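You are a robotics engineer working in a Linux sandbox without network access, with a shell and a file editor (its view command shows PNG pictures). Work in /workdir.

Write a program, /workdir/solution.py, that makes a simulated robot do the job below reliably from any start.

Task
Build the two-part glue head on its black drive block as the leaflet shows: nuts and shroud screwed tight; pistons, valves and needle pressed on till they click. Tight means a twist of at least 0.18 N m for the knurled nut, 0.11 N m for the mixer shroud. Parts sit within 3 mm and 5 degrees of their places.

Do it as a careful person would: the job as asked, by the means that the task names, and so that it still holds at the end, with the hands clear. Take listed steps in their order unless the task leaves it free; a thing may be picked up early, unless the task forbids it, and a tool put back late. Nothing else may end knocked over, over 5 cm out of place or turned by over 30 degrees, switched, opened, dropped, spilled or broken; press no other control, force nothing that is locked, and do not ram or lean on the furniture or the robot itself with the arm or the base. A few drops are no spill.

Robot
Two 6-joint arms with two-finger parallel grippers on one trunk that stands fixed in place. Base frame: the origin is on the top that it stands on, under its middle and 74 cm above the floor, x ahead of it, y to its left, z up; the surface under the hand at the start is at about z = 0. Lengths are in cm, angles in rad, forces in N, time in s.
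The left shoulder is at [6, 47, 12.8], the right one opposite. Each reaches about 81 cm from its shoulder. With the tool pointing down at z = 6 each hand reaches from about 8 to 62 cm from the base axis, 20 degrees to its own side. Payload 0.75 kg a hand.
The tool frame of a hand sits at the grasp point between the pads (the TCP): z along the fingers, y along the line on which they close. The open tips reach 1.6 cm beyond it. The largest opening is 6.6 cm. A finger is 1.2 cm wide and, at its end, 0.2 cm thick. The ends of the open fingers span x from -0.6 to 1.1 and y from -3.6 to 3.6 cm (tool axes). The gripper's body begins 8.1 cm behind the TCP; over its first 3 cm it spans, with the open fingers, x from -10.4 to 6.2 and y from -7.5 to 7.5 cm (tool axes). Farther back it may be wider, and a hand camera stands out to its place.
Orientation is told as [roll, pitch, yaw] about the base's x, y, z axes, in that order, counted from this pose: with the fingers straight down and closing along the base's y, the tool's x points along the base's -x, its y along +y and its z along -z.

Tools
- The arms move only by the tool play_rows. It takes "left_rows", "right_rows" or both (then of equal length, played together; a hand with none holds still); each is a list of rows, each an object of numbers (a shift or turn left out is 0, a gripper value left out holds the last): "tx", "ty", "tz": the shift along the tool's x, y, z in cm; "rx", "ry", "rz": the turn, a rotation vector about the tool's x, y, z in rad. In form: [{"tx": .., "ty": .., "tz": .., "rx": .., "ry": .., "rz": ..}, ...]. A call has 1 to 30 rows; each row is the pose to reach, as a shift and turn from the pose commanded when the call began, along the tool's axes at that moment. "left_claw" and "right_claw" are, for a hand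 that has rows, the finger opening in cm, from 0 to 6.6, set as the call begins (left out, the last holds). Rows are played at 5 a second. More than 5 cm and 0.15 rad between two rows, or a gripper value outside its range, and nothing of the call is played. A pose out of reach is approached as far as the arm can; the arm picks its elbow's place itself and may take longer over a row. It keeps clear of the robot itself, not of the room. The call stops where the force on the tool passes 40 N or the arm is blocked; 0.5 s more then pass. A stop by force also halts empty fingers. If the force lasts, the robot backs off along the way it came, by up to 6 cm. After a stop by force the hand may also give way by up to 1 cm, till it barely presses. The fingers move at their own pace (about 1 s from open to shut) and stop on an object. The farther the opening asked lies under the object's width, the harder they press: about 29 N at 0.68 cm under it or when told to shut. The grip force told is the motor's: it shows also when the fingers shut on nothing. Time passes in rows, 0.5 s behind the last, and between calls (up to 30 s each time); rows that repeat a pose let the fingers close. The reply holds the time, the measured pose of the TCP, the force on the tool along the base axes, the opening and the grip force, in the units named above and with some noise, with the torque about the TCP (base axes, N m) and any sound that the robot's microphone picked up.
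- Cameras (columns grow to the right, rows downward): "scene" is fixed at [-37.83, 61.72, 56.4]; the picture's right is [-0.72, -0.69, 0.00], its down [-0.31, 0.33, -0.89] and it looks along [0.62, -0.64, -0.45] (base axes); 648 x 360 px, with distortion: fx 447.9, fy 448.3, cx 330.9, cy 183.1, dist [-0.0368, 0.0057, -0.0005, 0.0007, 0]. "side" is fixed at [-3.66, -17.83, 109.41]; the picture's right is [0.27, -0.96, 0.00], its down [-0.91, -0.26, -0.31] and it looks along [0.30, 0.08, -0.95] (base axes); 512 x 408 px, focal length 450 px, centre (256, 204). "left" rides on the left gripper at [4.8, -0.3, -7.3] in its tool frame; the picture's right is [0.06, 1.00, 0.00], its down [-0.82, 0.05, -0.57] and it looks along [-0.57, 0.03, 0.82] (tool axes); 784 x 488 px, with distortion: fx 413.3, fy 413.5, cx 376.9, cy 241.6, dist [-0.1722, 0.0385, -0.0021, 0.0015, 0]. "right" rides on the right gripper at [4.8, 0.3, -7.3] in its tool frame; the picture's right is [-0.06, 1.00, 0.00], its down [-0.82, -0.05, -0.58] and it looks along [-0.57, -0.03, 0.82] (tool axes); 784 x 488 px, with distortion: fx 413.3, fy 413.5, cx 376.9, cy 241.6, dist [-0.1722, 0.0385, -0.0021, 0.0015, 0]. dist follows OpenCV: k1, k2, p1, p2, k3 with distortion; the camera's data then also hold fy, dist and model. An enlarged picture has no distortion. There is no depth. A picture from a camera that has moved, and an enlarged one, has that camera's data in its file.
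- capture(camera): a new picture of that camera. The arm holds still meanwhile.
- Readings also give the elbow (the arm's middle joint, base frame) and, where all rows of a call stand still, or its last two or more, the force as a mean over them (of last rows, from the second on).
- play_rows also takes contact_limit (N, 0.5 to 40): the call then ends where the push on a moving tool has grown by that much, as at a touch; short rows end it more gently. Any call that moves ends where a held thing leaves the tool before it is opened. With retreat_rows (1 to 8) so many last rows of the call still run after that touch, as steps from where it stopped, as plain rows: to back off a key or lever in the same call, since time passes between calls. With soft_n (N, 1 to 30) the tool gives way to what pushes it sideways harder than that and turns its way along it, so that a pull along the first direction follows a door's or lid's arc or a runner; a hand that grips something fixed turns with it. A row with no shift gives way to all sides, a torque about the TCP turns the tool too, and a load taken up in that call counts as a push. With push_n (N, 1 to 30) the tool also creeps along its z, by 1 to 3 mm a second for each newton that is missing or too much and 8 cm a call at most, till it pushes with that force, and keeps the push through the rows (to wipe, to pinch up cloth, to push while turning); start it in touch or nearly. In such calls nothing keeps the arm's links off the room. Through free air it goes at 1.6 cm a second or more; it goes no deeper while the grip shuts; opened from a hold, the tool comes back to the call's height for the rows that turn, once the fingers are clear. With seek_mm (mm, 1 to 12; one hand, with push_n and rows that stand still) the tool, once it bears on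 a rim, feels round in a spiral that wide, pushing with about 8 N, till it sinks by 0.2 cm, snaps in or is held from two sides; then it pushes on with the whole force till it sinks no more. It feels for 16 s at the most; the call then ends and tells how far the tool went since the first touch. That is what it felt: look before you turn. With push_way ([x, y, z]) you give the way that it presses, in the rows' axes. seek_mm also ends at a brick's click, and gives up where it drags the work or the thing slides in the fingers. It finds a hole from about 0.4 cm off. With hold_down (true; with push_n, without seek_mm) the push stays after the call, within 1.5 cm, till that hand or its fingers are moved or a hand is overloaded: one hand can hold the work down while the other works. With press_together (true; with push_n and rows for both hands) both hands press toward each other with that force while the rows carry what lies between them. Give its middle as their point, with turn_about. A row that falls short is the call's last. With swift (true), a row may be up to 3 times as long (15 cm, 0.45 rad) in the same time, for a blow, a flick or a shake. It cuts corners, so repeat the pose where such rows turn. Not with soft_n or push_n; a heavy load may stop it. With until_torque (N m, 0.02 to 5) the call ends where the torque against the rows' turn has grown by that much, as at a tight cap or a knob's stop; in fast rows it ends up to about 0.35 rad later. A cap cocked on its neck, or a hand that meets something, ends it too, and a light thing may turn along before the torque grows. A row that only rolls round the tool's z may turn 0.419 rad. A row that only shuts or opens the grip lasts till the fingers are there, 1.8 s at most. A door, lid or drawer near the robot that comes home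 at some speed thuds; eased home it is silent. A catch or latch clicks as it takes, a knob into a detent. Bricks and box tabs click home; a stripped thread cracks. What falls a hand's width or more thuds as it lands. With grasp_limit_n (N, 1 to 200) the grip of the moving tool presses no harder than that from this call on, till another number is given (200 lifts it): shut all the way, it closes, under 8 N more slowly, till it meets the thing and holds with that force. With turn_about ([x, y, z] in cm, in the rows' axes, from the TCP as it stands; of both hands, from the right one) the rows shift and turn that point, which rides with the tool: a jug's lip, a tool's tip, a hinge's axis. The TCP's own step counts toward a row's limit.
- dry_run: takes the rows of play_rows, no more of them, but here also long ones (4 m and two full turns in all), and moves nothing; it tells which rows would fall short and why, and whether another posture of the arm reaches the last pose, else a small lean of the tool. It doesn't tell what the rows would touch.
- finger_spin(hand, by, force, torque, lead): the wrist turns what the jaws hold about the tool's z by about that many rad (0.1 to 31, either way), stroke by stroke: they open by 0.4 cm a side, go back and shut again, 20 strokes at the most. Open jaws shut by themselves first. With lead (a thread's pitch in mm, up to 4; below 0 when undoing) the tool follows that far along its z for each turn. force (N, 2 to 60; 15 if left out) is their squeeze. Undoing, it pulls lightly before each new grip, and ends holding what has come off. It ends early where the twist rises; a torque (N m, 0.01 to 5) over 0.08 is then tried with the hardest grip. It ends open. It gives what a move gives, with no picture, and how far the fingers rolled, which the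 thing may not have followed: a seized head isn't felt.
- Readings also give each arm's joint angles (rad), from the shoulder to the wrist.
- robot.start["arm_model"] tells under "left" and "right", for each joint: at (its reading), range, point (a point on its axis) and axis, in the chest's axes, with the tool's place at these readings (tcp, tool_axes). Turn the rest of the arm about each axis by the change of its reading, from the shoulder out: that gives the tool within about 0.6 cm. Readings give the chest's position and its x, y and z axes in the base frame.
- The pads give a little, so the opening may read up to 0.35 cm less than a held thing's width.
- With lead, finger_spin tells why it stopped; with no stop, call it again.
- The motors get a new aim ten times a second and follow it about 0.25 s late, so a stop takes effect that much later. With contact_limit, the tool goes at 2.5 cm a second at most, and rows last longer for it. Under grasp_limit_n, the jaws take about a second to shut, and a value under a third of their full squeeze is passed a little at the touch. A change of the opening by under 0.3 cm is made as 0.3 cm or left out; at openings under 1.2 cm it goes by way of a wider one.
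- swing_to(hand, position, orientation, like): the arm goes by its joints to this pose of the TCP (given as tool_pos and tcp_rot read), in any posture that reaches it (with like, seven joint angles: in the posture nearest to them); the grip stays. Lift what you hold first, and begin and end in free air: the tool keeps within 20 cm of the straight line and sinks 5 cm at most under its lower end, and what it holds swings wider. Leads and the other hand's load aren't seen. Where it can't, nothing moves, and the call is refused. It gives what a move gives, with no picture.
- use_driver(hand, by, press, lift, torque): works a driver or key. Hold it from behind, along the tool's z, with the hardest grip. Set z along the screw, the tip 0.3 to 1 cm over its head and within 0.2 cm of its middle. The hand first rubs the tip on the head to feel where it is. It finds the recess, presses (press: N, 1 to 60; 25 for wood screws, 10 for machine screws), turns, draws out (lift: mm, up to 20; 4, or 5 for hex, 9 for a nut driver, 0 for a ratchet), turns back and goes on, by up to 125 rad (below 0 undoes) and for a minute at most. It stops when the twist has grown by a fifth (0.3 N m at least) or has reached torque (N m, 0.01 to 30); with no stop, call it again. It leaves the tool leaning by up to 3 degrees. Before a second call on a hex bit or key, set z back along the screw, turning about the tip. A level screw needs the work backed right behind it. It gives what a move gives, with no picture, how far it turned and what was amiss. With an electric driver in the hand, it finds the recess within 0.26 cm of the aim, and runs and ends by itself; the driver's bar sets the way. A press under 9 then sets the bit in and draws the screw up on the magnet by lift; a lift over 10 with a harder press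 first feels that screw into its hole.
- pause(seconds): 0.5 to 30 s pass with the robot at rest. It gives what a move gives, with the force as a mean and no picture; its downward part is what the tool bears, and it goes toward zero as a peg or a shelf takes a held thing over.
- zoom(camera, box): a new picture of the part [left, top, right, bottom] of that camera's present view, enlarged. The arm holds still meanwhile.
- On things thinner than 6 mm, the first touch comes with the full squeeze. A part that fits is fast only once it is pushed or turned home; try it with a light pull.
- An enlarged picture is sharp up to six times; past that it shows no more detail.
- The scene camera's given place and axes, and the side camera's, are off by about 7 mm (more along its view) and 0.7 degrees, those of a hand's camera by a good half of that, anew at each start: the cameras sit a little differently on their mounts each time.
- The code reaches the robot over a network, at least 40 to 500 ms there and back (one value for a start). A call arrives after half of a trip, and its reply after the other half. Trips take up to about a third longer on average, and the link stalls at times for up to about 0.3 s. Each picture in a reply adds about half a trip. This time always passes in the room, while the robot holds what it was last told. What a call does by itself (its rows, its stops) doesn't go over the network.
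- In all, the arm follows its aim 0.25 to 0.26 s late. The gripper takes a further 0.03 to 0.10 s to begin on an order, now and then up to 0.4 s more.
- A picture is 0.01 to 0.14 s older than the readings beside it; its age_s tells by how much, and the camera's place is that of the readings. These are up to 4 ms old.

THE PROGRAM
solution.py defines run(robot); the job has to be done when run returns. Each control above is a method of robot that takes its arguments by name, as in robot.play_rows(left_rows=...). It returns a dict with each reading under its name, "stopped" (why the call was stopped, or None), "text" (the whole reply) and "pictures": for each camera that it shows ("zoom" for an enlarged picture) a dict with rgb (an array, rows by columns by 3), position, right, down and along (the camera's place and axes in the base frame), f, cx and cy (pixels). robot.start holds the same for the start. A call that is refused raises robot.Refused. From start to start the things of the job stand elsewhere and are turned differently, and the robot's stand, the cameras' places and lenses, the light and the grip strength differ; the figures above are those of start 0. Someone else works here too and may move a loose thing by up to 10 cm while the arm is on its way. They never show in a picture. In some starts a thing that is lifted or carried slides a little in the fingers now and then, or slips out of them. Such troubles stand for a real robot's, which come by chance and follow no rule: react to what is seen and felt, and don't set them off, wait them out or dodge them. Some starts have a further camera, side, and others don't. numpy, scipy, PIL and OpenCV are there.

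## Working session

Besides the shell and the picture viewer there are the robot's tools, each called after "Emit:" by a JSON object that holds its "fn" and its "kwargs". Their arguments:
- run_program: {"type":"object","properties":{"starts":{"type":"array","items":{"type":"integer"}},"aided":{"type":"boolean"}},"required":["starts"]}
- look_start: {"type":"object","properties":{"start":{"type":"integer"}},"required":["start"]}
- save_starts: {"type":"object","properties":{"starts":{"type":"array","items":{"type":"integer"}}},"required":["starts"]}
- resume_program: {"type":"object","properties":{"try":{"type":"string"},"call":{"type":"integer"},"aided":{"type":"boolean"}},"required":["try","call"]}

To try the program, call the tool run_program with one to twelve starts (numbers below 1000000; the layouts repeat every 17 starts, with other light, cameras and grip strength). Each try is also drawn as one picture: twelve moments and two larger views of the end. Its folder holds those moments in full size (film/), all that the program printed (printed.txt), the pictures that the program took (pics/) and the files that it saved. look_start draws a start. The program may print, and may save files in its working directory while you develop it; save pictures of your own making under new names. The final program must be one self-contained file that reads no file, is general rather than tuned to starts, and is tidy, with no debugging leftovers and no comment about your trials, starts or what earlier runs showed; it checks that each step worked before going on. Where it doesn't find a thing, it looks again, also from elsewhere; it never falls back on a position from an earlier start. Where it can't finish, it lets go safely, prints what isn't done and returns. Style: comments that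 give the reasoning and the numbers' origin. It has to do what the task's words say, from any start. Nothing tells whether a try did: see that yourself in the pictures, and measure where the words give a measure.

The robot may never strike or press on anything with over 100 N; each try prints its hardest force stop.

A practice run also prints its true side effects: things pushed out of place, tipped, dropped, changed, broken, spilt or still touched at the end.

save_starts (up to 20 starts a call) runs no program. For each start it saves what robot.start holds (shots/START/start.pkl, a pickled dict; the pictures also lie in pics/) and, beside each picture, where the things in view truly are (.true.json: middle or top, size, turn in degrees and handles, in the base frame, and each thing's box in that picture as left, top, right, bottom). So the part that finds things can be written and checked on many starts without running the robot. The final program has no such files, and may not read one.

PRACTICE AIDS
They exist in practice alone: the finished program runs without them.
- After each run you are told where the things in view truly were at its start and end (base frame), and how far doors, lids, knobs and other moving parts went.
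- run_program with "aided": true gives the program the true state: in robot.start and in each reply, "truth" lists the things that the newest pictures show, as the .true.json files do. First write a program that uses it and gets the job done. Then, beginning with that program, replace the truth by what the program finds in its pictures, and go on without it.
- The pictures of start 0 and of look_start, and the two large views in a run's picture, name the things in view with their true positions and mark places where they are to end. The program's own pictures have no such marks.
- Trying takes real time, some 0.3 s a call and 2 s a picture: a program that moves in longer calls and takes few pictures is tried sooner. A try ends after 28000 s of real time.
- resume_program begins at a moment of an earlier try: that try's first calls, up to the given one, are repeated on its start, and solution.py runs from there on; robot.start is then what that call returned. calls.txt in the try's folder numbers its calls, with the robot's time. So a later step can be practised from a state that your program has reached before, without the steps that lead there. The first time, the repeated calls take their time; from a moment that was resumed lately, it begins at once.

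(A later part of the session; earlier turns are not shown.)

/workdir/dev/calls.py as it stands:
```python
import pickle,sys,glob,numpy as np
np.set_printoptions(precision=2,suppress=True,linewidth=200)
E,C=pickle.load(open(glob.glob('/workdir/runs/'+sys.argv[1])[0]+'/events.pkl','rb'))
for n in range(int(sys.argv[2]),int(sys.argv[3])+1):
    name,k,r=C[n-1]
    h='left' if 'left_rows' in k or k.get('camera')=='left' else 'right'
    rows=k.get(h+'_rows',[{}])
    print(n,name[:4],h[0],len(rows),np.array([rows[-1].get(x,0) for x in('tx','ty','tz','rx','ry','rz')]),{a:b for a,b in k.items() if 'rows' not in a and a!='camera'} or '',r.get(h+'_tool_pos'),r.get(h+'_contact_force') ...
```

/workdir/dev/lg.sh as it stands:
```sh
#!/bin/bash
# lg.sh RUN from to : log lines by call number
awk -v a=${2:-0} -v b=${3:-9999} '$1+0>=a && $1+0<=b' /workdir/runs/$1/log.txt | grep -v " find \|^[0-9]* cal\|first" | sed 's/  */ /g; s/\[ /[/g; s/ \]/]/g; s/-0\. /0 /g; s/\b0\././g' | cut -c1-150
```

Emit:
{"fn": "run_program", "kwargs": {"starts": [4,5,12,13,1,7,8,15,16,9,23,31], "aided": true}}

```text
start 4: the program ran to its end; ended at 1543 s after 884 calls; force stops 0; side effects: none; picture: runs/040_start4/film.png
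truly, at the start (base frame, cm): resin barrel middle [14.7, 23.2, 2.5], turned -98.0 degrees; hardener barrel middle [35.7, -9.9, 2.5], turned -3.0 degrees; manifold middle [36.4, 20.8, 3.0], turned 93.0 degrees; mixer tube middle [13.2, -3.6, 3.4], turned -24.0 degrees; large piston middle [15.8, -10.7, 0.9], turned -21.0 degrees; small piston middle [36.9, 4.9, 0.9], turned -120.0 degrees; knurled nut middle [23.9, 21.2, 1.1], turned 89.0 degrees; check valve middle [32.2, -4.3, 0.7], turned 101.0 degrees; knurled nut middle [5.3, -13.4, 1.1], turned 160.0 degrees; check valve middle [44.8, -30.6, 0.7], turned 162.0 degrees; mixer shroud middle [27.5, -37.4, 1.4], turned 2.0 degrees; dosing needle middle [39.5, -31.5, 0.6], turned -131.0 degrees; peg board middle [35.0, -24.5, 0.9], turned -90.0 degrees; leaflet middle [53.7, -2.7, 13.3], turned -85.0 degrees
truly, at the end (base frame, cm): resin barrel middle [24.5, -0.9, 5.9], turned -131.0 degrees; hardener barrel middle [24.5, -5.1, 5.9], turned 49.0 degrees; manifold middle [24.5, -3.0, 10.9], turned -90.0 degrees; mixer tube middle [24.5, -3.0, 16.4], turned -100.0 degrees; large piston middle [24.5, -0.9, 5.5], turned 101.0 degrees; small piston middle [24.5, -5.1, 5.5], turned 144.0 degrees; knurled nut middle [24.5, 3.4, 11.5], turned 179.0 degrees; check valve middle [24.5, -0.1, 10.7], turned 126.0 degrees; knurled nut middle [24.5, -9.4, 11.5], turned -74.0 degrees; check valve middle [24.5, -5.9, 10.7], turned 118.0 degrees; mixer shroud middle [24.5, -3.0, 15.0], turned -81.0 degrees; dosing needle middle [24.5, -3.0, 20.3], turned -28.0 degrees; peg board middle [34.9, -24.5, 0.9], turned -91.0 degrees; push fitting middle [57.1, -45.3, 1.8], turned -94.0 degrees; push fitting middle [57.1, -50.3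, 1.8], turned -89.0 degrees; push fitting middle [57.1, -55.4, 1.8], turned -92.0 degrees
done 12 calls 884 cpu 104 174:it is not seen in the finger|176:it is not seen in the finger|186:it is not seen in the finger|203:it is not seen in the finger|205:it is not seen in the finger|216:it is not seen in the finger|226:it is not seen in the finger|228:it is not seen in the finger|238:it is not seen in the finger|246:it is not seen in the finger|248:it is not seen in the finger|257:it is not seen in the finger|257:

start 5: the program ran to its end; ended at 1201 s after 700 calls; force stops 0; side effects: none; picture: runs/040_start5/film.png
truly, at the start (base frame, cm): resin barrel middle [5.9, 21.3, 2.5], turned 38.0 degrees; hardener barrel middle [12.2, -18.4, 2.5], turned 14.0 degrees; manifold middle [26.8, 34.4, 3.0], turned -75.0 degrees; mixer tube middle [34.5, 27.4, 3.4], turned 147.0 degrees; large piston middle [15.5, 8.2, 0.9], turned -49.0 degrees; small piston middle [33.5, -7.2, 0.9], turned -23.0 degrees; knurled nut middle [32.7, 21.8, 1.1], turned 138.0 degrees; check valve middle [13.5, 1.0, 0.7], turned -47.0 degrees; knurled nut middle [33.2, -19.4, 1.1], turned -28.0 degrees; check valve middle [18.2, -5.7, 0.7], turned 118.0 degrees; mixer shroud middle [30.9, -28.2, 1.4], turned 23.0 degrees; dosing needle middle [35.1, 10.5, 0.6], turned 42.0 degrees; push fitting middle [57.1, -45.4, 1.8], turned -92.0 degrees; push fitting middle [57.1, -40.3, 1.8], turned -89.0 degrees; push fitting middle [57.1, -35.3, 1.8], turned -94.0 degrees; spare fitting bin middle [59.0, -40.0, 3.5], turned -88.0 degrees
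truly, at the end (base frame, cm): resin barrel middle [24.5, 9.1, 5.9], turned -39.0 degrees; hardener barrel middle [24.5, 4.9, 5.9], turned -172.0 degrees; manifold middle [24.5, 7.0, 10.9], turned -90.0 degrees; mixer tube middle [24.5, 7.0, 16.4], turned 110.0 degrees; large piston middle [24.5, 9.1, 5.5], turned -99.0 degrees; small piston middle [24.5, 4.9, 5.5], turned -10.0 degrees; knurled nut middle [24.5, 13.4, 11.5], turned 129.0 degrees; check valve middle [24.5, 9.9, 10.7], turned -115.0 degrees; knurled nut middle [24.5, 0.6, 11.5], turned -23.0 degrees; check valve middle [24.5, 4.1, 10.7], turned -77.0 degrees; mixer shroud middle [24.5, 7.0, 15.0], turned -91.0 degrees; dosing needle middle [24.5, 7.0, 20.3], turned 51.0 degrees; peg board middle [26.2, -17.1, 0.9], turned -92.0 degrees; push fitting middle [57.1, -40.3, 1.8], turned -89.0 degrees; push fitting middle [57.1, -45.4, 1.8], turned -92.0 degrees; push fitting middle [57.1, -35.3, 1.8], turned -94.0 degrees
done 12 calls 700 cpu 87

start 12: the program ran to its end; ended at 1453 s after 729 calls; force stops 0; side effects: none; picture: runs/040_start12/film.png
truly, at the start (base frame, cm): resin barrel middle [33.2, 22.5, 2.5], turned -103.0 degrees; hardener barrel middle [0.1, -22.1, 2.5], turned 147.0 degrees; manifold middle [24.5, 27.6, 3.0], turned -98.0 degrees; mixer tube middle [35.5, 5.6, 3.4], turned 52.0 degrees; large piston middle [35.4, 15.2, 0.9], turned 18.0 degrees; small piston middle [10.5, -8.8, 0.9], turned -90.0 degrees; knurled nut middle [14.9, 17.5, 1.1], turned 117.0 degrees; check valve middle [31.7, -6.2, 0.7], turned -122.0 degrees; knurled nut middle [7.6, -13.3, 1.1], turned -65.0 degrees; check valve middle [11.8, -22.9, 0.7], turned -151.0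 degrees; mixer shroud middle [22.1, -35.3, 1.4], turned -85.0 degrees; dosing needle middle [16.3, -15.3, 0.6], turned -31.0 degrees; peg board middle [30.0, -19.5, 0.9], turned -90.0 degrees; leaflet middle [50.0, 14.3, 13.3], turned -89.0 degrees; push fitting middle [52.1, -40.3, 1.8], turned -94.0 degrees; push fitting middle [55.8, -39.8, 1.8], turned -85.0 degrees
truly, at the end (base frame, cm): resin barrel middle [19.5, 4.1, 5.9], turned -120.0 degrees; hardener barrel middle [19.5, -0.1, 5.9], turned 96.0 degrees; manifold middle [19.5, 2.0, 10.9], turned -90.0 degrees; mixer tube middle [19.5, 2.0, 16.4], turned 76.0 degrees; large piston middle [19.5, 4.1, 5.5], turned 22.0 degrees; small piston middle [19.5, -0.1, 5.5], turned -169.0 degrees; knurled nut middle [19.5, 8.4, 11.5], turned -21.0 degrees; check valve middle [19.5, 5.0, 10.7], turned -41.0 degrees; knurled nut middle [19.5, -4.4, 11.5], turned -71.0 degrees; check valve middle [19.5, -0.9, 10.7], turned 63.0 degrees; mixer shroud middle [19.5, 2.0, 15.0], turned 160.0 degrees; dosing needle middle [19.5, 2.1, 20.3], turned -6.0 degrees; push fitting middle [52.1, -40.3, 1.8], turned -94.0 degrees; push fitting middle [52.1, -45.3, 1.8], turned -89.0 degrees; push fitting middle [52.1, -50.4, 1.8], turned -92.0 degrees; spare fitting bin middle [54.0, -45.0, 3.5], turned -88.0 degrees
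done 12 calls 729 cpu 84

start 13: the program ran to its end; ended at 1408 s after 692 calls; force stops 0; side effects: none; picture: runs/040_start13/film.png
truly, at the start (base frame, cm): resin barrel middle [35.0, 8.5, 2.5], turned -143.0 degrees; hardener barrel middle [26.3, -18.5, 2.5], turned -72.0 degrees; manifold middle [29.3, 36.3, 3.0], turned 86.0 degrees; mixer tube middle [14.3, -16.2, 3.4], turned -161.0 degrees; large piston middle [44.7, 20.9, 0.9], turned -40.0 degrees; small piston middle [7.9, -28.5, 0.9], turned 98.0 degrees; knurled nut middle [8.3, 20.6, 1.1], turned 169.0 degrees; check valve middle [22.5, 8.2, 0.7], turned 43.0 degrees; knurled nut middle [34.8, -6.2, 1.1], turned 26.0 degrees; check valve middle [9.2, -14.9, 0.7], turned -68.0 degrees; mixer shroud middle [19.4, -36.3, 1.4], turned -85.0 degrees; dosing needle middle [39.4, -0.7, 0.6], turned 95.0 degrees; peg board middle [35.0, -24.5, 0.9], turned -90.0 degrees; leaflet middle [56.2, -8.7, 13.3], turned -96.0 degrees
truly, at the end (base frame, cm): resin barrel middle [24.5, -0.9, 5.9], turned 65.0 degrees; hardener barrel middle [24.5, -5.1, 5.9], turned -64.0 degrees; manifold middle [24.5, -3.0, 10.9], turned -90.0 degrees; mixer tube middle [24.5, -3.0, 16.4], turned -175.0 degrees; large piston middle [24.5, -0.9, 5.5], turned -86.0 degrees; small piston middle [24.5, -5.1, 5.5], turned 133.0 degrees; knurled nut middle [24.5, 3.4, 11.5], turned -105.0 degrees; check valve middle [24.5, -0.1, 10.7], turned 125.0 degrees; knurled nut middle [24.5, -9.4, 11.5], turned 32.0 degrees; check valve middle [24.5, -5.9, 10.7], turned 137.0 degrees; mixer shroud middle [24.5, -3.0, 15.0], turned -72.0 degrees; dosing needle middle [24.5, -3.0, 20.3], turned -41.0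 degrees; peg board middle [35.0, -24.5, 0.9], turned -90.0 degrees; push fitting middle [57.1, -45.3, 1.8], turned -94.0 degrees; push fitting middle [57.1, -50.3, 1.8], turned -89.0 degrees; spare fitting bin middle [59.0, -50.0, 3.5], turned -88.0 degrees
done 12 calls 692 cpu 82 582:it is not where it was

start 1: the program ran to its end; ended at 1172 s after 675 calls; force stops 0; side effects: none; picture: runs/040_start1/film.png
truly, at the start (base frame, cm): resin barrel middle [24.3, 27.1, 2.5], turned 97.0 degrees; hardener barrel middle [27.6, -9.9, 2.5], turned -47.0 degrees; manifold middle [36.1, 24.6, 3.0], turned -119.0 degrees; mixer tube middle [16.4, 0.7, 3.4], turned 49.0 degrees; large piston middle [37.3, 3.2, 0.9], turned 49.0 degrees; small piston middle [21.5, -24.3, 0.9], turned -148.0 degrees; knurled nut middle [13.5, 18.4, 1.1], turned 78.0 degrees; check valve middle [37.5, -28.0, 0.7], turned -54.0 degrees; knurled nut middle [13.3, -29.0, 1.1], turned -14.0 degrees; check valve middle [9.0, 2.0, 0.7], turned 77.0 degrees; mixer shroud middle [21.8, -13.3, 1.4], turned 55.0 degrees; dosing needle middle [39.3, 9.0, 0.6], turned -179.0 degrees; push fitting middle [57.1, -45.4, 1.8], turned -92.0 degrees; push fitting middle [57.1, -40.3, 1.8], turned -89.0 degrees; leaflet middle [54.3, 7.5, 13.3], turned -94.0 degrees; push fitting middle [57.1, -35.3, 1.8], turned -94.0 degrees
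truly, at the end (base frame, cm): resin barrel middle [24.5, 9.1, 5.9], turned 117.0 degrees; hardener barrel middle [24.5, 4.9, 5.9], turned -91.0 degrees; manifold middle [24.5, 7.0, 10.9], turned -90.0 degrees; mixer tube middle [24.5, 7.0, 16.4], turned -123.0 degrees; large piston middle [24.5, 9.1, 5.5], turned 71.0 degrees; small piston middle [24.5, 4.9, 5.5], turned -138.0 degrees; knurled nut middle [24.5, 13.4, 11.5], turned -18.0 degrees; check valve middle [24.5, 4.1, 10.7], turned -108.0 degrees; knurled nut middle [24.5, 0.6, 11.5], turned -163.0 degrees; check valve middle [24.5, 9.9, 10.7], turned -120.0 degrees; mixer shroud middle [24.5, 7.0, 15.0], turned -7.0 degrees; dosing needle middle [24.5, 7.0, 20.3], turned 24.0 degrees; push fitting middle [57.1, -40.3, 1.8], turned -89.0 degrees; push fitting middle [57.1, -45.4, 1.8], turned -92.0 degrees; push fitting middle [57.1, -35.3, 1.8], turned -94.0 degrees; peg board middle [35.0, -14.5, 0.9], turned -90.0 degrees
done 12 calls 675 cpu 82 338:it is not where it was|430:the fingers did not get roun

start 7: the program ran to its end; ended at 1131 s after 656 calls; force stops 0; side effects: none; picture: runs/040_start7/film.png
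truly, at the start (base frame, cm): resin barrel middle [27.4, 24.4, 2.5], turned -67.0 degrees; hardener barrel middle [42.4, -27.3, 2.5], turned 55.0 degrees; manifold middle [25.8, 12.2, 3.0], turned 104.0 degrees; mixer tube middle [22.7, -11.6, 3.4], turned -126.0 degrees; large piston middle [21.3, 35.4, 0.9], turned -171.0 degrees; small piston middle [10.9, 11.8, 0.9], turned -35.0 degrees; knurled nut middle [6.1, 26.6, 1.1], turned 77.0 degrees; check valve middle [28.2, 0.5, 0.7], turned 102.0 degrees; knurled nut middle [35.9, -24.9, 1.1], turned -14.0 degrees; check valve middle [22.6, -38.5, 0.7], turned 124.0 degrees; mixer shroud middle [23.1, -28.1, 1.4], turned 170.0 degrees; dosing needle middle [7.2, -31.1, 0.6], turned 61.0 degrees; leaflet middle [50.4, 1.3, 13.3], turned -96.0 degrees; peg board middle [30.0, -19.5, 0.9], turned -90.0 degrees
truly, at the end (base frame, cm): resin barrel middle [19.5, 4.1, 5.9], turned -146.0 degrees; hardener barrel middle [19.5, -0.1, 5.9], turned -54.0 degrees; manifold middle [19.5, 2.0, 10.9], turned -90.0 degrees; mixer tube middle [19.5, 2.0, 16.4], turned 122.0 degrees; large piston middle [19.5, 4.1, 5.5], turned 129.0 degrees; small piston middle [19.5, -0.1, 5.5], turned -24.0 degrees; knurled nut middle [19.5, 8.4, 11.5], turned -149.0 degrees; check valve middle [19.5, 4.9, 10.7], turned 141.0 degrees; knurled nut middle [19.5, -4.4, 11.5], turned -108.0 degrees; check valve middle [19.5, -0.9, 10.7], turned 23.0 degrees; mixer shroud middle [19.5, 2.0, 15.0], turned 73.0 degrees; dosing needle middle [19.5, 2.0, 20.3], turned 102.0 degrees; push fitting middle [52.1, -40.3, 1.8], turned -94.0 degrees; push fitting middle [52.1, -45.3, 1.8], turned -89.0 degrees; push fitting middle [52.1, -50.4,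 1.8], turned -92.0 degrees; peg board middle [30.0, -19.5, 0.9], turned -90.0 degrees
done 12 calls 656 cpu 66

start 8: the program ran to its end; ended at 982 s after 537 calls; force stops 0; side effects: none; picture: runs/040_start8/film.png
truly, at the start (base frame, cm): resin barrel middle [8.0, 22.5, 2.5], turned 108.0 degrees; hardener barrel middle [41.8, -33.3, 2.5], turned -11.0 degrees; manifold middle [29.3, 12.9, 3.0], turned -76.0 degrees; mixer tube middle [27.0, -37.4, 3.4], turned -107.0 degrees; large piston middle [20.2, 31.1, 0.9], turned 106.0 degrees; small piston middle [23.2, -17.7, 0.9], turned -170.0 degrees; knurled nut middle [3.9, 7.4, 1.1], turned 32.0 degrees; check valve middle [39.1, 12.0, 0.7], turned -170.0 degrees; knurled nut middle [14.9, -6.1, 1.1], turned -142.0 degrees; check valve middle [39.2, -2.3, 0.7], turned -111.0 degrees; mixer shroud middle [40.0, 3.0, 1.4], turned -165.0 degrees; dosing needle middle [5.8, -8.1, 0.6], turned 16.0 degrees; peg board middle [35.0, -24.5, 0.9], turned -90.0 degrees; leaflet middle [56.8, 4.0, 13.3], turned -86.0 degrees
truly, at the end (base frame, cm): resin barrel middle [24.5, -0.9, 5.9], turned -156.0 degrees; hardener barrel middle [24.4, -5.1, 5.9], turned -155.0 degrees; manifold middle [24.5, -3.0, 10.9], turned -90.0 degrees; mixer tube middle [27.0, -37.4, 3.4], turned -107.0 degrees; large piston middle [24.5, -0.9, 5.5], turned 64.0 degrees; small piston middle [24.5, -5.1, 5.5], turned -148.0 degrees; knurled nut middle [24.5, 3.4, 11.5], turned -145.0 degrees; check valve middle [24.5, -0.1, 10.7], turned -99.0 degrees; knurled nut middle [24.5, -9.4, 11.5], turned 103.0 degrees; check valve middle [24.5, -5.9, 10.7], turned 145.0 degrees; mixer shroud middle [40.0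, 3.0, 1.4], turned -165.0 degrees; dosing needle middle [5.8, -8.1, 0.6], turned 16.0 degrees; peg board middle [35.0, -24.5, 0.9], turned -90.0 degrees; leaflet middle [56.8, 4.0, 13.3], turned -86.0 degrees; push fitting middle [57.1, -45.3, 1.8], turned -94.0 degrees; push fitting middle [57.1, -50.3, 1.8], turned -89.0 degrees
Stopped: check valve: no free way for the arm.
Not done: check valve, mixer tube, mixer shroud, dosing needle
The left hand is not parked: no free way for the arm.
done 8 calls 537 cpu 84 105:it did not go in|519:it did not go in|537:a straight move leaves the r|537:a straight move leaves the r|537:no free way for the arm|537:no free way for the arm|537:no free way for the arm|537:no free way for the arm|537:no free way for the arm|537:no free way for the arm|537:no free way for the arm|537:no free way for the arm|537:no free way for the arm

start 15: the program ran to its end; ended at 1244 s after 734 calls; force stops 0; side effects: none; picture: runs/040_start15/film.png
truly, at the start (base frame, cm): resin barrel middle [31.5, 15.0, 2.5], turned -67.0 degrees; hardener barrel middle [35.9, -6.5, 2.5], turned 169.0 degrees; manifold middle [15.2, 6.6, 3.0], turned -97.0 degrees; mixer tube middle [41.6, -17.1, 3.4], turned 142.0 degrees; large piston middle [35.2, 20.4, 0.9], turned -178.0 degrees; small piston middle [37.8, 5.6, 0.9], turned -81.0 degrees; knurled nut middle [11.4, 27.7, 1.1], turned 133.0 degrees; check valve middle [18.2, -6.1, 0.7], turned 45.0 degrees; knurled nut middle [27.4, -17.5, 1.1], turned -42.0 degrees; check valve middle [36.9, -11.7, 0.7], turned -106.0 degrees; mixer shroud middle [26.5, -27.1, 1.4], turned 34.0 degrees; dosing needle middle [20.1, -16.3, 0.6], turned 137.0 degrees; leaflet middle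 [53.4, 7.7, 13.3], turned -85.0 degrees; peg board middle [35.0, -24.5, 0.9], turned -90.0 degrees
truly, at the end (base frame, cm): resin barrel middle [24.5, -0.9, 5.9], turned 175.0 degrees; hardener barrel middle [24.5, -5.1, 5.9], turned 138.0 degrees; manifold middle [24.5, -3.0, 10.9], turned -90.0 degrees; mixer tube middle [24.5, -3.0, 16.4], turned 165.0 degrees; large piston middle [24.5, -0.9, 5.5], turned 157.0 degrees; small piston middle [24.5, -5.1, 5.5], turned -105.0 degrees; knurled nut middle [24.5, 3.4, 11.5], turned 107.0 degrees; check valve middle [24.5, -0.1, 10.7], turned -140.0 degrees; knurled nut middle [24.5, -9.4, 11.5], turned 126.0 degrees; check valve middle [24.5, -5.9, 10.7], turned -28.0 degrees; mixer shroud middle [24.5, -3.0, 15.0], turned -58.0 degrees; dosing needle middle [24.5, -3.0, 20.3], turned -20.0 degrees; peg board middle [35.0, -24.5, 0.9], turned -90.0 degrees; push fitting middle [57.1, -45.3, 1.8], turned -94.0 degrees; push fitting middle [57.1, -50.3, 1.8], turned -89.0 degrees; spare fitting bin middle [59.0, -50.0, 3.5], turned -88.0 degrees
done 12 calls 734 cpu 100 75:it is not where it was|266:no hand can take it

start 16: the program ran to its end; ended at 1356 s after 685 calls; force stops 0; side effects: none; picture: runs/040_start16/film.png
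truly, at the start (base frame, cm): resin barrel middle [39.1, -10.0, 2.5], turned 65.0 degrees; hardener barrel middle [16.3, -31.6, 2.5], turned 179.0 degrees; manifold middle [3.6, 24.2, 3.0], turned -79.0 degrees; mixer tube middle [15.0, -21.3, 3.4], turned -110.0 degrees; large piston middle [6.5, -8.2, 0.9], turned -104.0 degrees; small piston middle [21.5, -38.0, 0.9], turned -94.0 degrees; knurled nut middle [30.9, 27.7, 1.1], turned 118.0 degrees; check valve middle [34.2, -2.5, 0.7], turned 32.0 degrees; knurled nut middle [28.1, -38.7, 1.1], turned -95.0 degrees; check valve middle [32.8, -11.5, 0.7], turned -156.0 degrees; mixer shroud middle [46.6, -26.5, 1.4], turned 8.0 degrees; dosing needle middle [36.7, -18.2, 0.8], turned -78.0 degrees; peg board middle [32.8, -22.9, 0.9], turned -90.0 degrees; leaflet middle [54.9, -1.1, 13.3], turned -85.0 degrees; push fitting middle [57.1, -45.3, 1.8], turned -94.0 degrees
truly, at the end (base frame, cm): resin barrel middle [24.5, -0.9, 5.9], turned 82.0 degrees; hardener barrel middle [24.5, -5.1, 5.9], turned -135.0 degrees; manifold middle [24.5, -3.0, 10.9], turned -90.0 degrees; mixer tube middle [24.6, -3.0, 16.4], turned -130.0 degrees; large piston middle [24.5, -0.9, 5.5], turned -105.0 degrees; small piston middle [24.5, -5.1, 5.5], turned 40.0 degrees; knurled nut middle [24.5, 3.4, 11.5], turned 60.0 degrees; check valve middle [24.5, -0.1, 10.7], turned 126.0 degrees; knurled nut middle [24.5, -9.4, 11.5], turned -143.0 degrees; check valve middle [24.5, -5.9, 10.7], turned 12.0 degrees; mixer shroud middle [24.5, -3.0, 15.0], turned -135.0 degrees; dosing needle middle [24.5, -3.0, 20.3], turned 110.0 degrees; peg board middle [32.8, -22.9, 0.9], turned -90.0 degrees; push fitting middle [57.1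, -45.3, 1.8], turned -94.0 degrees; push fitting middle [57.1, -50.3, 1.8], turned -89.0 degrees; push fitting middle [57.1, -55.4, 1.8], turned -92.0 degrees
done 12 calls 685 cpu 89

start 9: the program ran to its end; ended at 1586 s after 848 calls; force stops 0; side effects: none; picture: runs/040_start9/film.png
truly, at the start (base frame, cm): resin barrel middle [4.5, 24.7, 2.5], turned -27.0 degrees; hardener barrel middle [29.7, 0.7, 2.5], turned 169.0 degrees; manifold middle [31.3, 11.9, 3.0], turned 73.0 degrees; mixer tube middle [16.3, -26.8, 3.4], turned 67.0 degrees; large piston middle [18.6, 25.9, 0.9], turned -33.0 degrees; small piston middle [11.5, -7.6, 0.9], turned -11.0 degrees; knurled nut middle [24.9, 24.3, 1.1], turned -56.0 degrees; check valve middle [14.9, -19.2, 0.7], turned 30.0 degrees; knurled nut middle [23.3, -18.8, 1.1], turned 132.0 degrees; check valve middle [2.0, -27.2, 0.7], turned -143.0 degrees; mixer shroud middle [22.5, -9.4, 1.7], turned -20.0 degrees; dosing needle middle [23.0, -23.3, 0.6], turned 155.0 degrees; peg board middle [30.0, -19.5, 0.9], turned -90.0 degrees; leaflet middle [50.2, -6.1, 13.3], turned -94.0 degrees; push fitting middle [52.1, -40.3, 1.8], turned -94.0 degrees; push fitting middle [55.8, -39.8, 1.8], turned -85.0 degrees
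truly, at the end (base frame, cm): resin barrel middle [19.5, 4.1, 5.9], turned -50.0 degrees; hardener barrel middle [19.5, -0.1, 5.9], turned 147.0 degrees; manifold middle [19.5, 2.0, 10.9], turned -90.0 degrees; mixer tube middle [19.5, 1.9, 16.4], turned -21.0 degrees; large piston middle [19.5, 4.1, 5.5], turned -14.0 degrees; small piston middle [19.5, -0.1, 5.5], turned 56.0 degrees; knurled nut middle [19.5, 8.4, 11.5], turned 30.0 degrees; check valve middle [19.5, 4.8, 10.7], turned 79.0 degrees; knurled nut middle [19.5, -4.4, 11.5], turned 112.0 degrees; check valve middle [19.5, -1.0, 10.7], turned 84.0 degrees; mixer shroud middle [19.5, 2.0, 15.0], turned -32.0 degrees; dosing needle middle [19.5, 1.9, 20.3], turned -3.0 degrees; push fitting middle [52.1, -40.3, 1.8], turned -94.0 degrees; push fitting middle [52.1, -45.3, 1.8], turned -89.0 degrees; push fitting middle [52.1, -50.4, 1.8], turned -92.0 degrees; peg board middle [30.0, -19.5, 0.9], turned -90.0 degrees
done 12 calls 848 cpu 95 67:it is not where it was|92:it did not go in|108:it did not go in|180:the hand was stopped on its |314:it is not on its seat|579:it did not go in|592:it did not go in|596:it has slid too far in the f|605:it has slid too far in the f|607:it is not where it was

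start 23: the program ran to its end; ended at 1276 s after 640 calls; force stops 0; side effects: none; picture: runs/040_start23/film.png
truly, at the start (base frame, cm): resin barrel middle [15.7, 25.1, 2.5], turned -27.0 degrees; hardener barrel middle [37.7, -26.2, 2.5], turned 15.0 degrees; manifold middle [31.9, 20.5, 3.0], turned -111.0 degrees; mixer tube middle [32.2, 1.2, 3.4], turned -9.0 degrees; large piston middle [11.5, 17.3, 0.9], turned -115.0 degrees; small piston middle [8.8, -2.2, 0.9], turned 152.0 degrees; knurled nut middle [15.0, 7.9, 1.1], turned 82.0 degrees; check valve middle [27.9, -12.3, 0.7], turned -141.0 degrees; knurled nut middle [26.7, -44.5, 1.1], turned 102.0 degrees; check valve middle [35.9, -7.5, 0.7], turned -40.0 degrees; mixer shroud middle [33.8, -17.3, 1.4], turned 93.0 degrees; dosing needle middle [27.4, 3.8, 0.6], turned -154.0 degrees; leaflet middle [53.0, -4.9, 13.3], turned -90.0 degrees; peg board middle [30.0, -29.5, 0.9], turned -90.0 degrees; parts box middle [56.7, 33.4, 2.3], turned -87.0 degrees; parts box middle [57.1, 44.8, 2.3], turned -90.0 degrees
truly, at the end (base frame, cm): resin barrel middle [19.5, -5.9, 5.9], turned 66.0 degrees; hardener barrel middle [19.5, -10.1, 5.9], turned 50.0 degrees; manifold middle [19.5, -8.0, 10.9], turned -90.0 degrees; mixer tube middle [19.5, -8.0, 16.4], turned 1.0 degrees; large piston middle [19.5, -5.9, 5.5], turned 3.0 degrees; small piston middle [19.5, -10.1, 5.5], turned -155.0 degrees; knurled nut middle [19.5, -1.6, 11.5], turned 115.0 degrees; check valve middle [19.5, -10.9, 10.7], turned 33.0 degrees; knurled nut middle [19.5, -14.4, 11.5], turned -97.0 degrees; check valve middle [19.5, -5.1, 10.7], turned -36.0 degrees; mixer shroud middle [19.5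, -8.0, 15.0], turned -69.0 degrees; dosing needle middle [19.5, -8.0, 20.3], turned 57.0 degrees; peg board middle [30.0, -29.5, 0.9], turned -90.0 degrees; push fitting middle [52.1, -50.3, 1.8], turned -94.0 degrees; push fitting middle [52.1, -55.3, 1.8], turned -89.0 degrees; push fitting middle [55.8, -49.8, 1.8], turned -85.0 degrees
done 12 calls 640 cpu 75 613:it is not where it was

start 31: the program ran to its end; ended at 372 s after 221 calls; force stops 0; side effects: none; picture: runs/040_start31/film.png
truly, at the start (base frame, cm): resin barrel middle [1.4, 13.4, 2.5], turned 157.0 degrees; hardener barrel middle [0.6, -20.3, 2.5], turned 143.0 degrees; manifold middle [23.8, 0.1, 3.0], turned 133.0 degrees; mixer tube middle [28.9, -14.0, 3.4], turned -21.0 degrees; large piston middle [9.3, 27.9, 0.9], turned -46.0 degrees; small piston middle [5.2, 5.8, 0.9], turned -114.0 degrees; knurled nut middle [19.9, 18.4, 1.1], turned 147.0 degrees; check valve middle [2.8, -30.9, 0.7], turned 124.0 degrees; knurled nut middle [40.5, -37.4, 1.1], turned 87.0 degrees; check valve middle [32.3, -31.3, 0.7], turned -84.0 degrees; mixer shroud middle [20.8, -17.6, 1.4], turned -77.0 degrees; dosing needle middle [6.0, -7.0, 0.6], turned -30.0 degrees; leaflet middle [45.4, 2.6, 13.3], turned -98.0 degrees; peg board middle [25.0, -29.5, 0.9], turned -90.0 degrees; parts box middle [51.7, 33.3, 2.3], turned -87.0 degrees
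truly, at the end (base frame, cm): resin barrel middle [24.4, -10.1, 2.5], turned -157.0 degrees; hardener barrel middle [0.6, -20.3, 2.5], turned 143.0 degrees; manifold middle [23.8, 0.1, 3.0], turned 133.0 degrees; mixer tube middle [28.9, -14.0, 3.4], turned -21.0 degrees; large piston middle [14.5, -5.9, 5.5], turned -11.0 degrees; small piston middle [3.4, 4.5, 1.0], turned -49.0 degrees; knurled nut middle [19.9, 18.4, 1.1], turned 147.0 degrees; check valve middle [13.6, -30.2, 0.8], turned -96.0 degrees; knurled nut middle [40.5, -37.4, 1.1], turned 87.0 degrees; check valve middle [32.3, -31.3, 0.7], turned -84.0 degrees; mixer shroud middle [20.8, -17.6, 1.4], turned -77.0 degrees; dosing needle middle [7.6, -8.3, 1.4], turned 60.0 degrees; peg board middle [25.0, -29.5, 0.9], turned -90.0 degrees; push fitting middle [47.1, -50.3, 1.8], turned -94.0 degrees; parts box middle [52.1, 44.8, 2.3], turned -90.0 degrees; push fitting middle [47.1, -55.3, 1.8], turned -89.0 degrees
Stopped: small piston: no hand can take it.
Not done: small piston, resin barrel, hardener barrel, manifold, knurled nut, knurled nut, check valve, check valve, mixer tube, mixer shroud, dosing needle
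done 1 calls 221 cpu 78 102:no hand can take it|106:no hand can take it|114:no hand can take it|172:no hand can take it|178:no hand can take it|184:no hand can take it|190:no hand can take it|196:no hand can take it|202:no hand can take it|208:no hand can take it|214:no hand can take it|220:no hand can take it
```

```bash
cd /workdir; dev/lg.sh 040_start8 495 540 | awk '!s[$0]++' | head -40; python3 dev/calls.py 040_start8 533 537 | cut -c1-260; sed -n 75,124p src/35_room.py
```

```text
498 PLAN check valve [23.5 30. 1.4] left lean 0 cost 2.0 (.3 1.8) seat
500 before q .61 a 60 [-.12 -.1 .04] [. . .] err [-.04 -.17 -.06] tilt 0/0 
505 gripped 1.38 [-.03 .02 -.15] B -0
508 in hand q .70 a 73 [-.07 .01 -.04] [.6 .6 -.] err [.04 . -.07] tilt 1/0 
508 anchor q .48 a 103 [.01 .01 .07] [.1 -.1 -.] err [. .03 -.14] tilt 0/0 
516 entry [.03 -.02 .89] [1. .5] B -4 1.38 
517 entry [.04 .03 .99] [1.2 .2] B -5 1.38 
518 down [-.14 -.17 1.31] [-.7 .1] B -10 1.38 
519 shove [-.01 .15 1.07] [.2 .2] B 3 1.38 
519 TROUBLE Trouble('it did not go in')
523 in hand q .64 a 72 [. . -.01] [. .6 .] err [.02 -.05 .] tilt 1/0 
523 anchor q .50 a 99 [-.02 . .04] [.1 0 .1] err [.03 .01 -.12] tilt 0/0 
531 entry [.01 .01 .92] [.2 .1] B -5 1.38 
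532 entry [. .02 .92] [.2 .1] B -6 1.38 
533 down [0 .01 .87] [. .] B -4 1.38 
534 press 9 [-.01 .01 .42] [.6 .] B 10 1.38 
535 ! heard: snap
535 press 12 [0 .03 -.02] [.8 -.] B 15 1.38 CLICK
537 TROUBLE Trouble('a straight move leaves the reach of the arm')
537 TROUBLE Trouble('no free way for the arm')
537 PLAN check valve [24.14 -5.63 11.] right lean 0 cost 2.5 (.8 1.2) seat
537 PLAN check valve [24.14 -5.63 11.] right lean 0 cost 2.0 (.6 .9) seat
537 PLAN check valve [24.14 -5.63 11.] right lean 0 cost 3.0 (1.8 1.2) seat
537 PLAN check valve [24.14 -5.63 11.] right lean 0 cost 3.2 (1.4 1.8) seat
537 PLAN check valve [24.14 -5.63 11.] right lean 0 cost 2.9 (.7 1.7) seat
537 PLAN check valve [24.14 -5.63 11.] right lean 0 cost 2.4 (1.4 1.0) seat
537 PLAN check valve [24.14 -5.63 11.] right lean 0 cost 3.3 (1.4 1.4) seat
533 play l 1 [ 0.01  0.03  0.33  0.    0.   -0.  ]  [24.19, -5.85, 13.86] [7.0, -20.9, 7.9] 1.38  
534 play l 4 [-0.33 -0.18  2.85 -0.02 -0.06 -0.  ]  [24.18, -5.89, 13.41] [3.6, -10.8, 17.5] 1.38  
535 play l 4 [-0.06 -0.06  0.92 -0.   -0.01 -0.  ]  [24.17, -5.87, 12.96] [-4.6, 12.0, 13.2] 1.38  snap
536 play l 2 [ 0.29  0.16 -2.49  0.02  0.05  0.  ]  [24.17, -5.84, 12.98] [-7.7, 19.4, -7.9] 1.38  
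537 play l 3 [0. 0. 0. 0. 0. 0.] {'left_claw': 2.2} [24.19, -5.86, 13.2] [-4.0, 9.1, -0.2] 2.16  

        at_ends, tight, low = arm.tool(ends), self.clearance(arm, ends, opening, load), lowest(ends)

        def passable(a, b):
            q = np.linspace(a, b, 3 + int(np.abs(b - a) @ JOINT_LEVERS / 1.2))
            # The arm cuts corners by up to 2 cm at speed; only near the ends may there be less room.
            from_ends = arm.tool(q)[:, None, :3, 3] - at_ends[:, :3, 3]
            height = np.minimum(low - 1.5 + np.linalg.norm(from_ends[..., :2], axis=2), CRUISING_HEIGHT).min(1)
            room = np.minimum(tight - .25 + .2 * np.linalg.norm(from_ends, axis=2), 2.2).min(1)
            return (lowest(q) > height).all() and (self.clearance(arm, q, opening, load) > room).all()

        if passable(*ends):
            return [goal]
        above = arm.solve(np.array([shifted(T, Z * up) for T in at_ends for up in (2, 5, 9, 14)]))
        nodes = np.r_[ends, above[joint_room(above) > 0]]
        blocked, checked = {(0, 1)}, set()
        for spread in (0, .15, .3, .5):
            if spread:
                near = nodes[random.integers(min(len(nodes), 10), size=(2, 70))]
                more = near[0] + random.random((70, 1)) ** 2 * (near[1] - near[0]) + random.normal(0, spread, (70, 6))
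                more = np.clip(more - [0, spread, 0, 0, 0, 0], JOINT_LOW, JOINT_HIGH)
                nodes = np.r_[nodes, more[self.clearance(arm, more, opening, load) > 2.4][:25]]
            length = np.linalg.norm((nodes[:, None] - nodes) * JOINT_LEVERS, axis=2) + 4
            for _ in range(150):
                for i, j in blocked:
                    length[i, j] = length[j, i] = 0
                before = dijkstra(length, indices=1, return_predecessors=True)[1]
                path = [0]
                while before[path[-1]] >= 0:
                    path.append(before[path[-1]])
                if path[-1] != 1:
                    break
                for leg in zip(path, path[1:]):
                    if leg not in checked and not passable(*nodes[list(leg)]):
                        blocked.add(leg)
                        break
                    checked.add(leg)
                else:
                    return list(nodes[path[1:]])
        raise Trouble('no free way for the arm')


ROUND_STANDS = Room([Thing(KEEP_OUT, pose(place), .45) for place in STANDS])


def way_up(tool, rise):
    """The tool poses by which a hand leaves a part: straight up, or back along its fingers under a keep-out zone."""
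    if np.linalg.norm((tool[..., None, :3, 3] - STANDS)[..., :2], axis=-1).min(initial=99) > 16:
        return [shifted(tool, Z * rise)]
    return [shifted(tool, 1.3 * Z), shifted(tool, 1.3 * Z) @ pose(-Z * rise)]
```

```bash
cd /workdir; sed -n 95,249p src/20_arm.py
```

```text
                                               for row in np.c_[steps[:, :3, 3], turn_of(steps)]]}
            if claw is not None:
                self.claw = arguments[f'{self.side}_claw'] = float(np.clip(claw, 0, OPEN))
            self.send(**arguments, **options)
            self.aim, claw = part[-1], None
            if self.reply.get('stopped') or 'out of reach' in self.reply['text']:
                self.rebase()
                return False
        return True

    def follow(self, postures, pace=3.5, claw=None, free=True, **options):
        """Moves along a joint path in rows of about `pace` cm.  Tells whether it got to the end.

        The aim leads each joint by its sag and friction.  What is then left between aim and reading
        in free air is kept as a bias for moves nearby; what is left on average, the guess was off by.
        """
        far = np.linalg.norm(gap(self.tool(postures[-1]), self.tool())[:3]) > 8
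        if far:
            self.bias = np.zeros(6)
        aims, slack, q = [], self.slack, self.q
        for goal in np.minimum(postures, [WAIST_STOP] + [np.inf] * 5):
            fine = np.linspace(q, goal, 9)
            T = self.chain.tool(fine)
            step = inverse(T[:-1]) @ T[1:]
            count = int(8 * max(np.linalg.norm(step[:, :3, 3], axis=1).max() / pace,
                                np.linalg.norm(turn_of(step), axis=1).max() / .125,
                                np.abs(fine[1] - fine[0]).max() / .16)) + 1
            for row in np.linspace(q, goal, count + 1)[1:]:
                slack = np.clip(slack + (goal - q) / count / .0012, -1, 1)
                aims.append(self.aim_for(row, slack))
            q = goal
        if not self.play(aims, claw, **options):
            return False
        self.slack = slack
        if free and self.bearing() < TOUCH:
            if far:
                self.checks += 1
                self.aim = plus(self.aim, gap(self.aim_for(self.q, slack), self.aim) * max(1 / (self.checks + .5), .2))
            self.bias += gap(self.aim, self.aim_for(self.q, slack))
        return True

    def line(self, goal, step=1.):
        """Postures along the straight line from the present tool pose to the goal."""
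        T = self.tool()
        way = gap(goal, T)
        share = np.linspace(0, 1, int(max(np.linalg.norm(way[:3]) / step, np.linalg.norm(way[3:]) / .1)) + 2)[1:, None]
        postures = self.solve(plus(T, share * way))
        if np.isnan(postures).any() or np.abs(np.diff(np.r_[[self.q], postures], axis=0)).max() > 1:
            raise Trouble('a straight move leaves the reach of the arm')
        return postures

    def slide(self, goal, pace=1.5, claw=None, **options):
        """Moves the tool straight to the goal through free air."""
        if not self.follow(self.line(goal, pace * .95), pace, claw, **options):
            raise Trouble('the hand met something')

    def miss(self, goal, point=TCP):
        """How far a point of the tool, and its turn, are from where the goal has them."""
        return gap(goal @ pose(point), self.tool() @ pose(point))

    def nudge(self, goal, point):
        """One small correction that puts sideways accuracy first.

        Turning a big joint round means crossing its whole friction band, which spoils more than it
        mends; so those only go on the way they last went, and the others make up for them.
        """
        J = self.true.jacobian(self.q)
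        J[:3] += np.cross(J[3:].T, self.tool()[:3, :3] @ point).T
        weight = np.diag([50., 50, 10, 150, 150, 150])
        one_way = np.sign(self.slack) * [0, 1, 1, 0, 1, 0]
        low, high = np.where(one_way > 0, 0, -np.inf), np.where(one_way < 0, 0, np.inf)
        high[0] = WAIST_STOP - self.q[0]
        step = lsq_linear(np.r_[weight @ J, np.eye(6) * 60], np.r_[weight @ self.miss(goal, point), np.zeros(6)],
                          (low, high)).x
        if not self.follow([self.q + step] * 2):
            raise Trouble('the hand met something')

    def creep(self, goal, within, point=TCP):
        """Comes down to the goal in ever smaller steps that each mend the last one's error, or till it touches."""
        miss = self.miss(goal, point)
        if np.hypot(*miss[:2]) > .35:
            self.slide(shifted(goal, Z * max(-miss[2] - .4, 1.3)))
        drop = -self.miss(goal, point)[2]
        if drop > .45:   # this sets all joints going the way of the descent
            self.slide(shifted(goal, Z * min(drop - .35, .6)))
        for tried in range(9):
            miss = self.miss(goal, point)
            log('creep', self, miss)  # DEV
            within += .02 * (tried > 3)   # each step scatters by up to a millimetre of its own
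            if np.hypot(*miss[:2]) < within and -miss[2] < .1 + within or self.bearing() > TOUCH:
                break
            self.nudge(shifted(goal, Z * np.clip(-miss[2] - .1, 0, .35 / 3 ** tried)), point)

    def arrive(self, goal, point=TCP):
        """Creeps to a goal, and starts over from just above it if that ends badly.  Tells whether it is there."""
        for attempt in range(3):
            drop = -self.miss(goal, point)[2]
            if attempt or drop < -.2:
                self.slide(shifted(goal, Z * max(drop + .9, 1.3)))
            self.creep(shifted(goal, .06 * attempt * Z), .08, point)
            if self.bearing() > TOUCH:
                self.relax()
            miss = self.miss(goal, point)
            if np.hypot(*miss[:2]) < .14 + .05 * attempt and abs(miss[2]) < .22 + .05 * attempt:
                return True
        return False

    def bearing(self):
        """With how many newtons, at the least, the hand bears down on something.

        The force reading is made of the joints' torques, as if it acted at the wrist.  What the shoulder
        gives beyond its own friction (measured while going down in free air) is good to a newton.
        """
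        axis = self.chain.jacobian(self.q)[3:, 1]
        lever = np.cross(axis, self.chain.links(self.q)[1] - self.chain.shoulder[:3, 3]) / 100
        friction = .26 + 61 * abs(self.drag(self.q)[0][1])
        return (lever @ self.force + axis @ self.torque + friction) / min(lever[2], -.2)

    def pushing(self, force, q, point):
        """The pose to command so that a point of the tool, held at the posture q, exerts a force."""
        load = np.r_[force, np.cross(self.tool(q)[:3, :3] @ point, force)]
        bend = self.chain.jacobian(q).T @ load / 100 / STIFFNESS
        return self.aim_for(q + bend, np.clip(bend / .01, -1, 1))

    def ramp(self, aim, rows):
        """Commanded poses that lead evenly from the present one to another."""
        return [plus(self.aim, gap(aim, self.aim) * k / rows) for k in range(1, rows + 1)]

    def press(self, force, goal, point, rows=3):
        """Pushes a point of the tool down with about this force, and steers it over the goal meanwhile."""
        miss = self.miss(goal, point)
        if self.bearing() > TOUCH:   # under load the arm drifts aside, and a thin part would buckle
            self.bias[:2] += np.clip(.7 * miss[:2], -.15, .15)
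        aim = self.pushing(-force * Z, self.solve(shifted(goal, -Z * miss[2])), point)
        self.play(self.ramp(aim, rows) + [aim])

    def relax(self):
        """Takes the strain out of the arm, so that it doesn't jump when the fingers open."""
        self.slack = np.zeros(6)
        self.play(self.ramp(self.aim_for(self.q), 2))

    def roll(self, angle, claw=None, wait=0, **options):
        """Turns the last joint alone, once the fingers have had `wait` rows to move.  Tells if it got there."""
        angles = np.r_[np.zeros(wait), np.linspace(0, angle, 2 + int(abs(angle) / .41))[1:]]
        arguments = {f'{self.side}_rows': [{'rz': float(value)} for value in angles]}
        if claw is not None:
            self.claw = arguments[f'{self.side}_claw'] = float(claw)
        self.send(**arguments, **options)
        self.aim = self.aim @ pose(rotation=about(2, angle))
        if self.reply.get('stopped'):
            self.rebase()
        return not self.reply.get('stopped')

    def grip(self, claw, rows=1, **options):
        self.play([self.aim] * rows, claw, **options)
```

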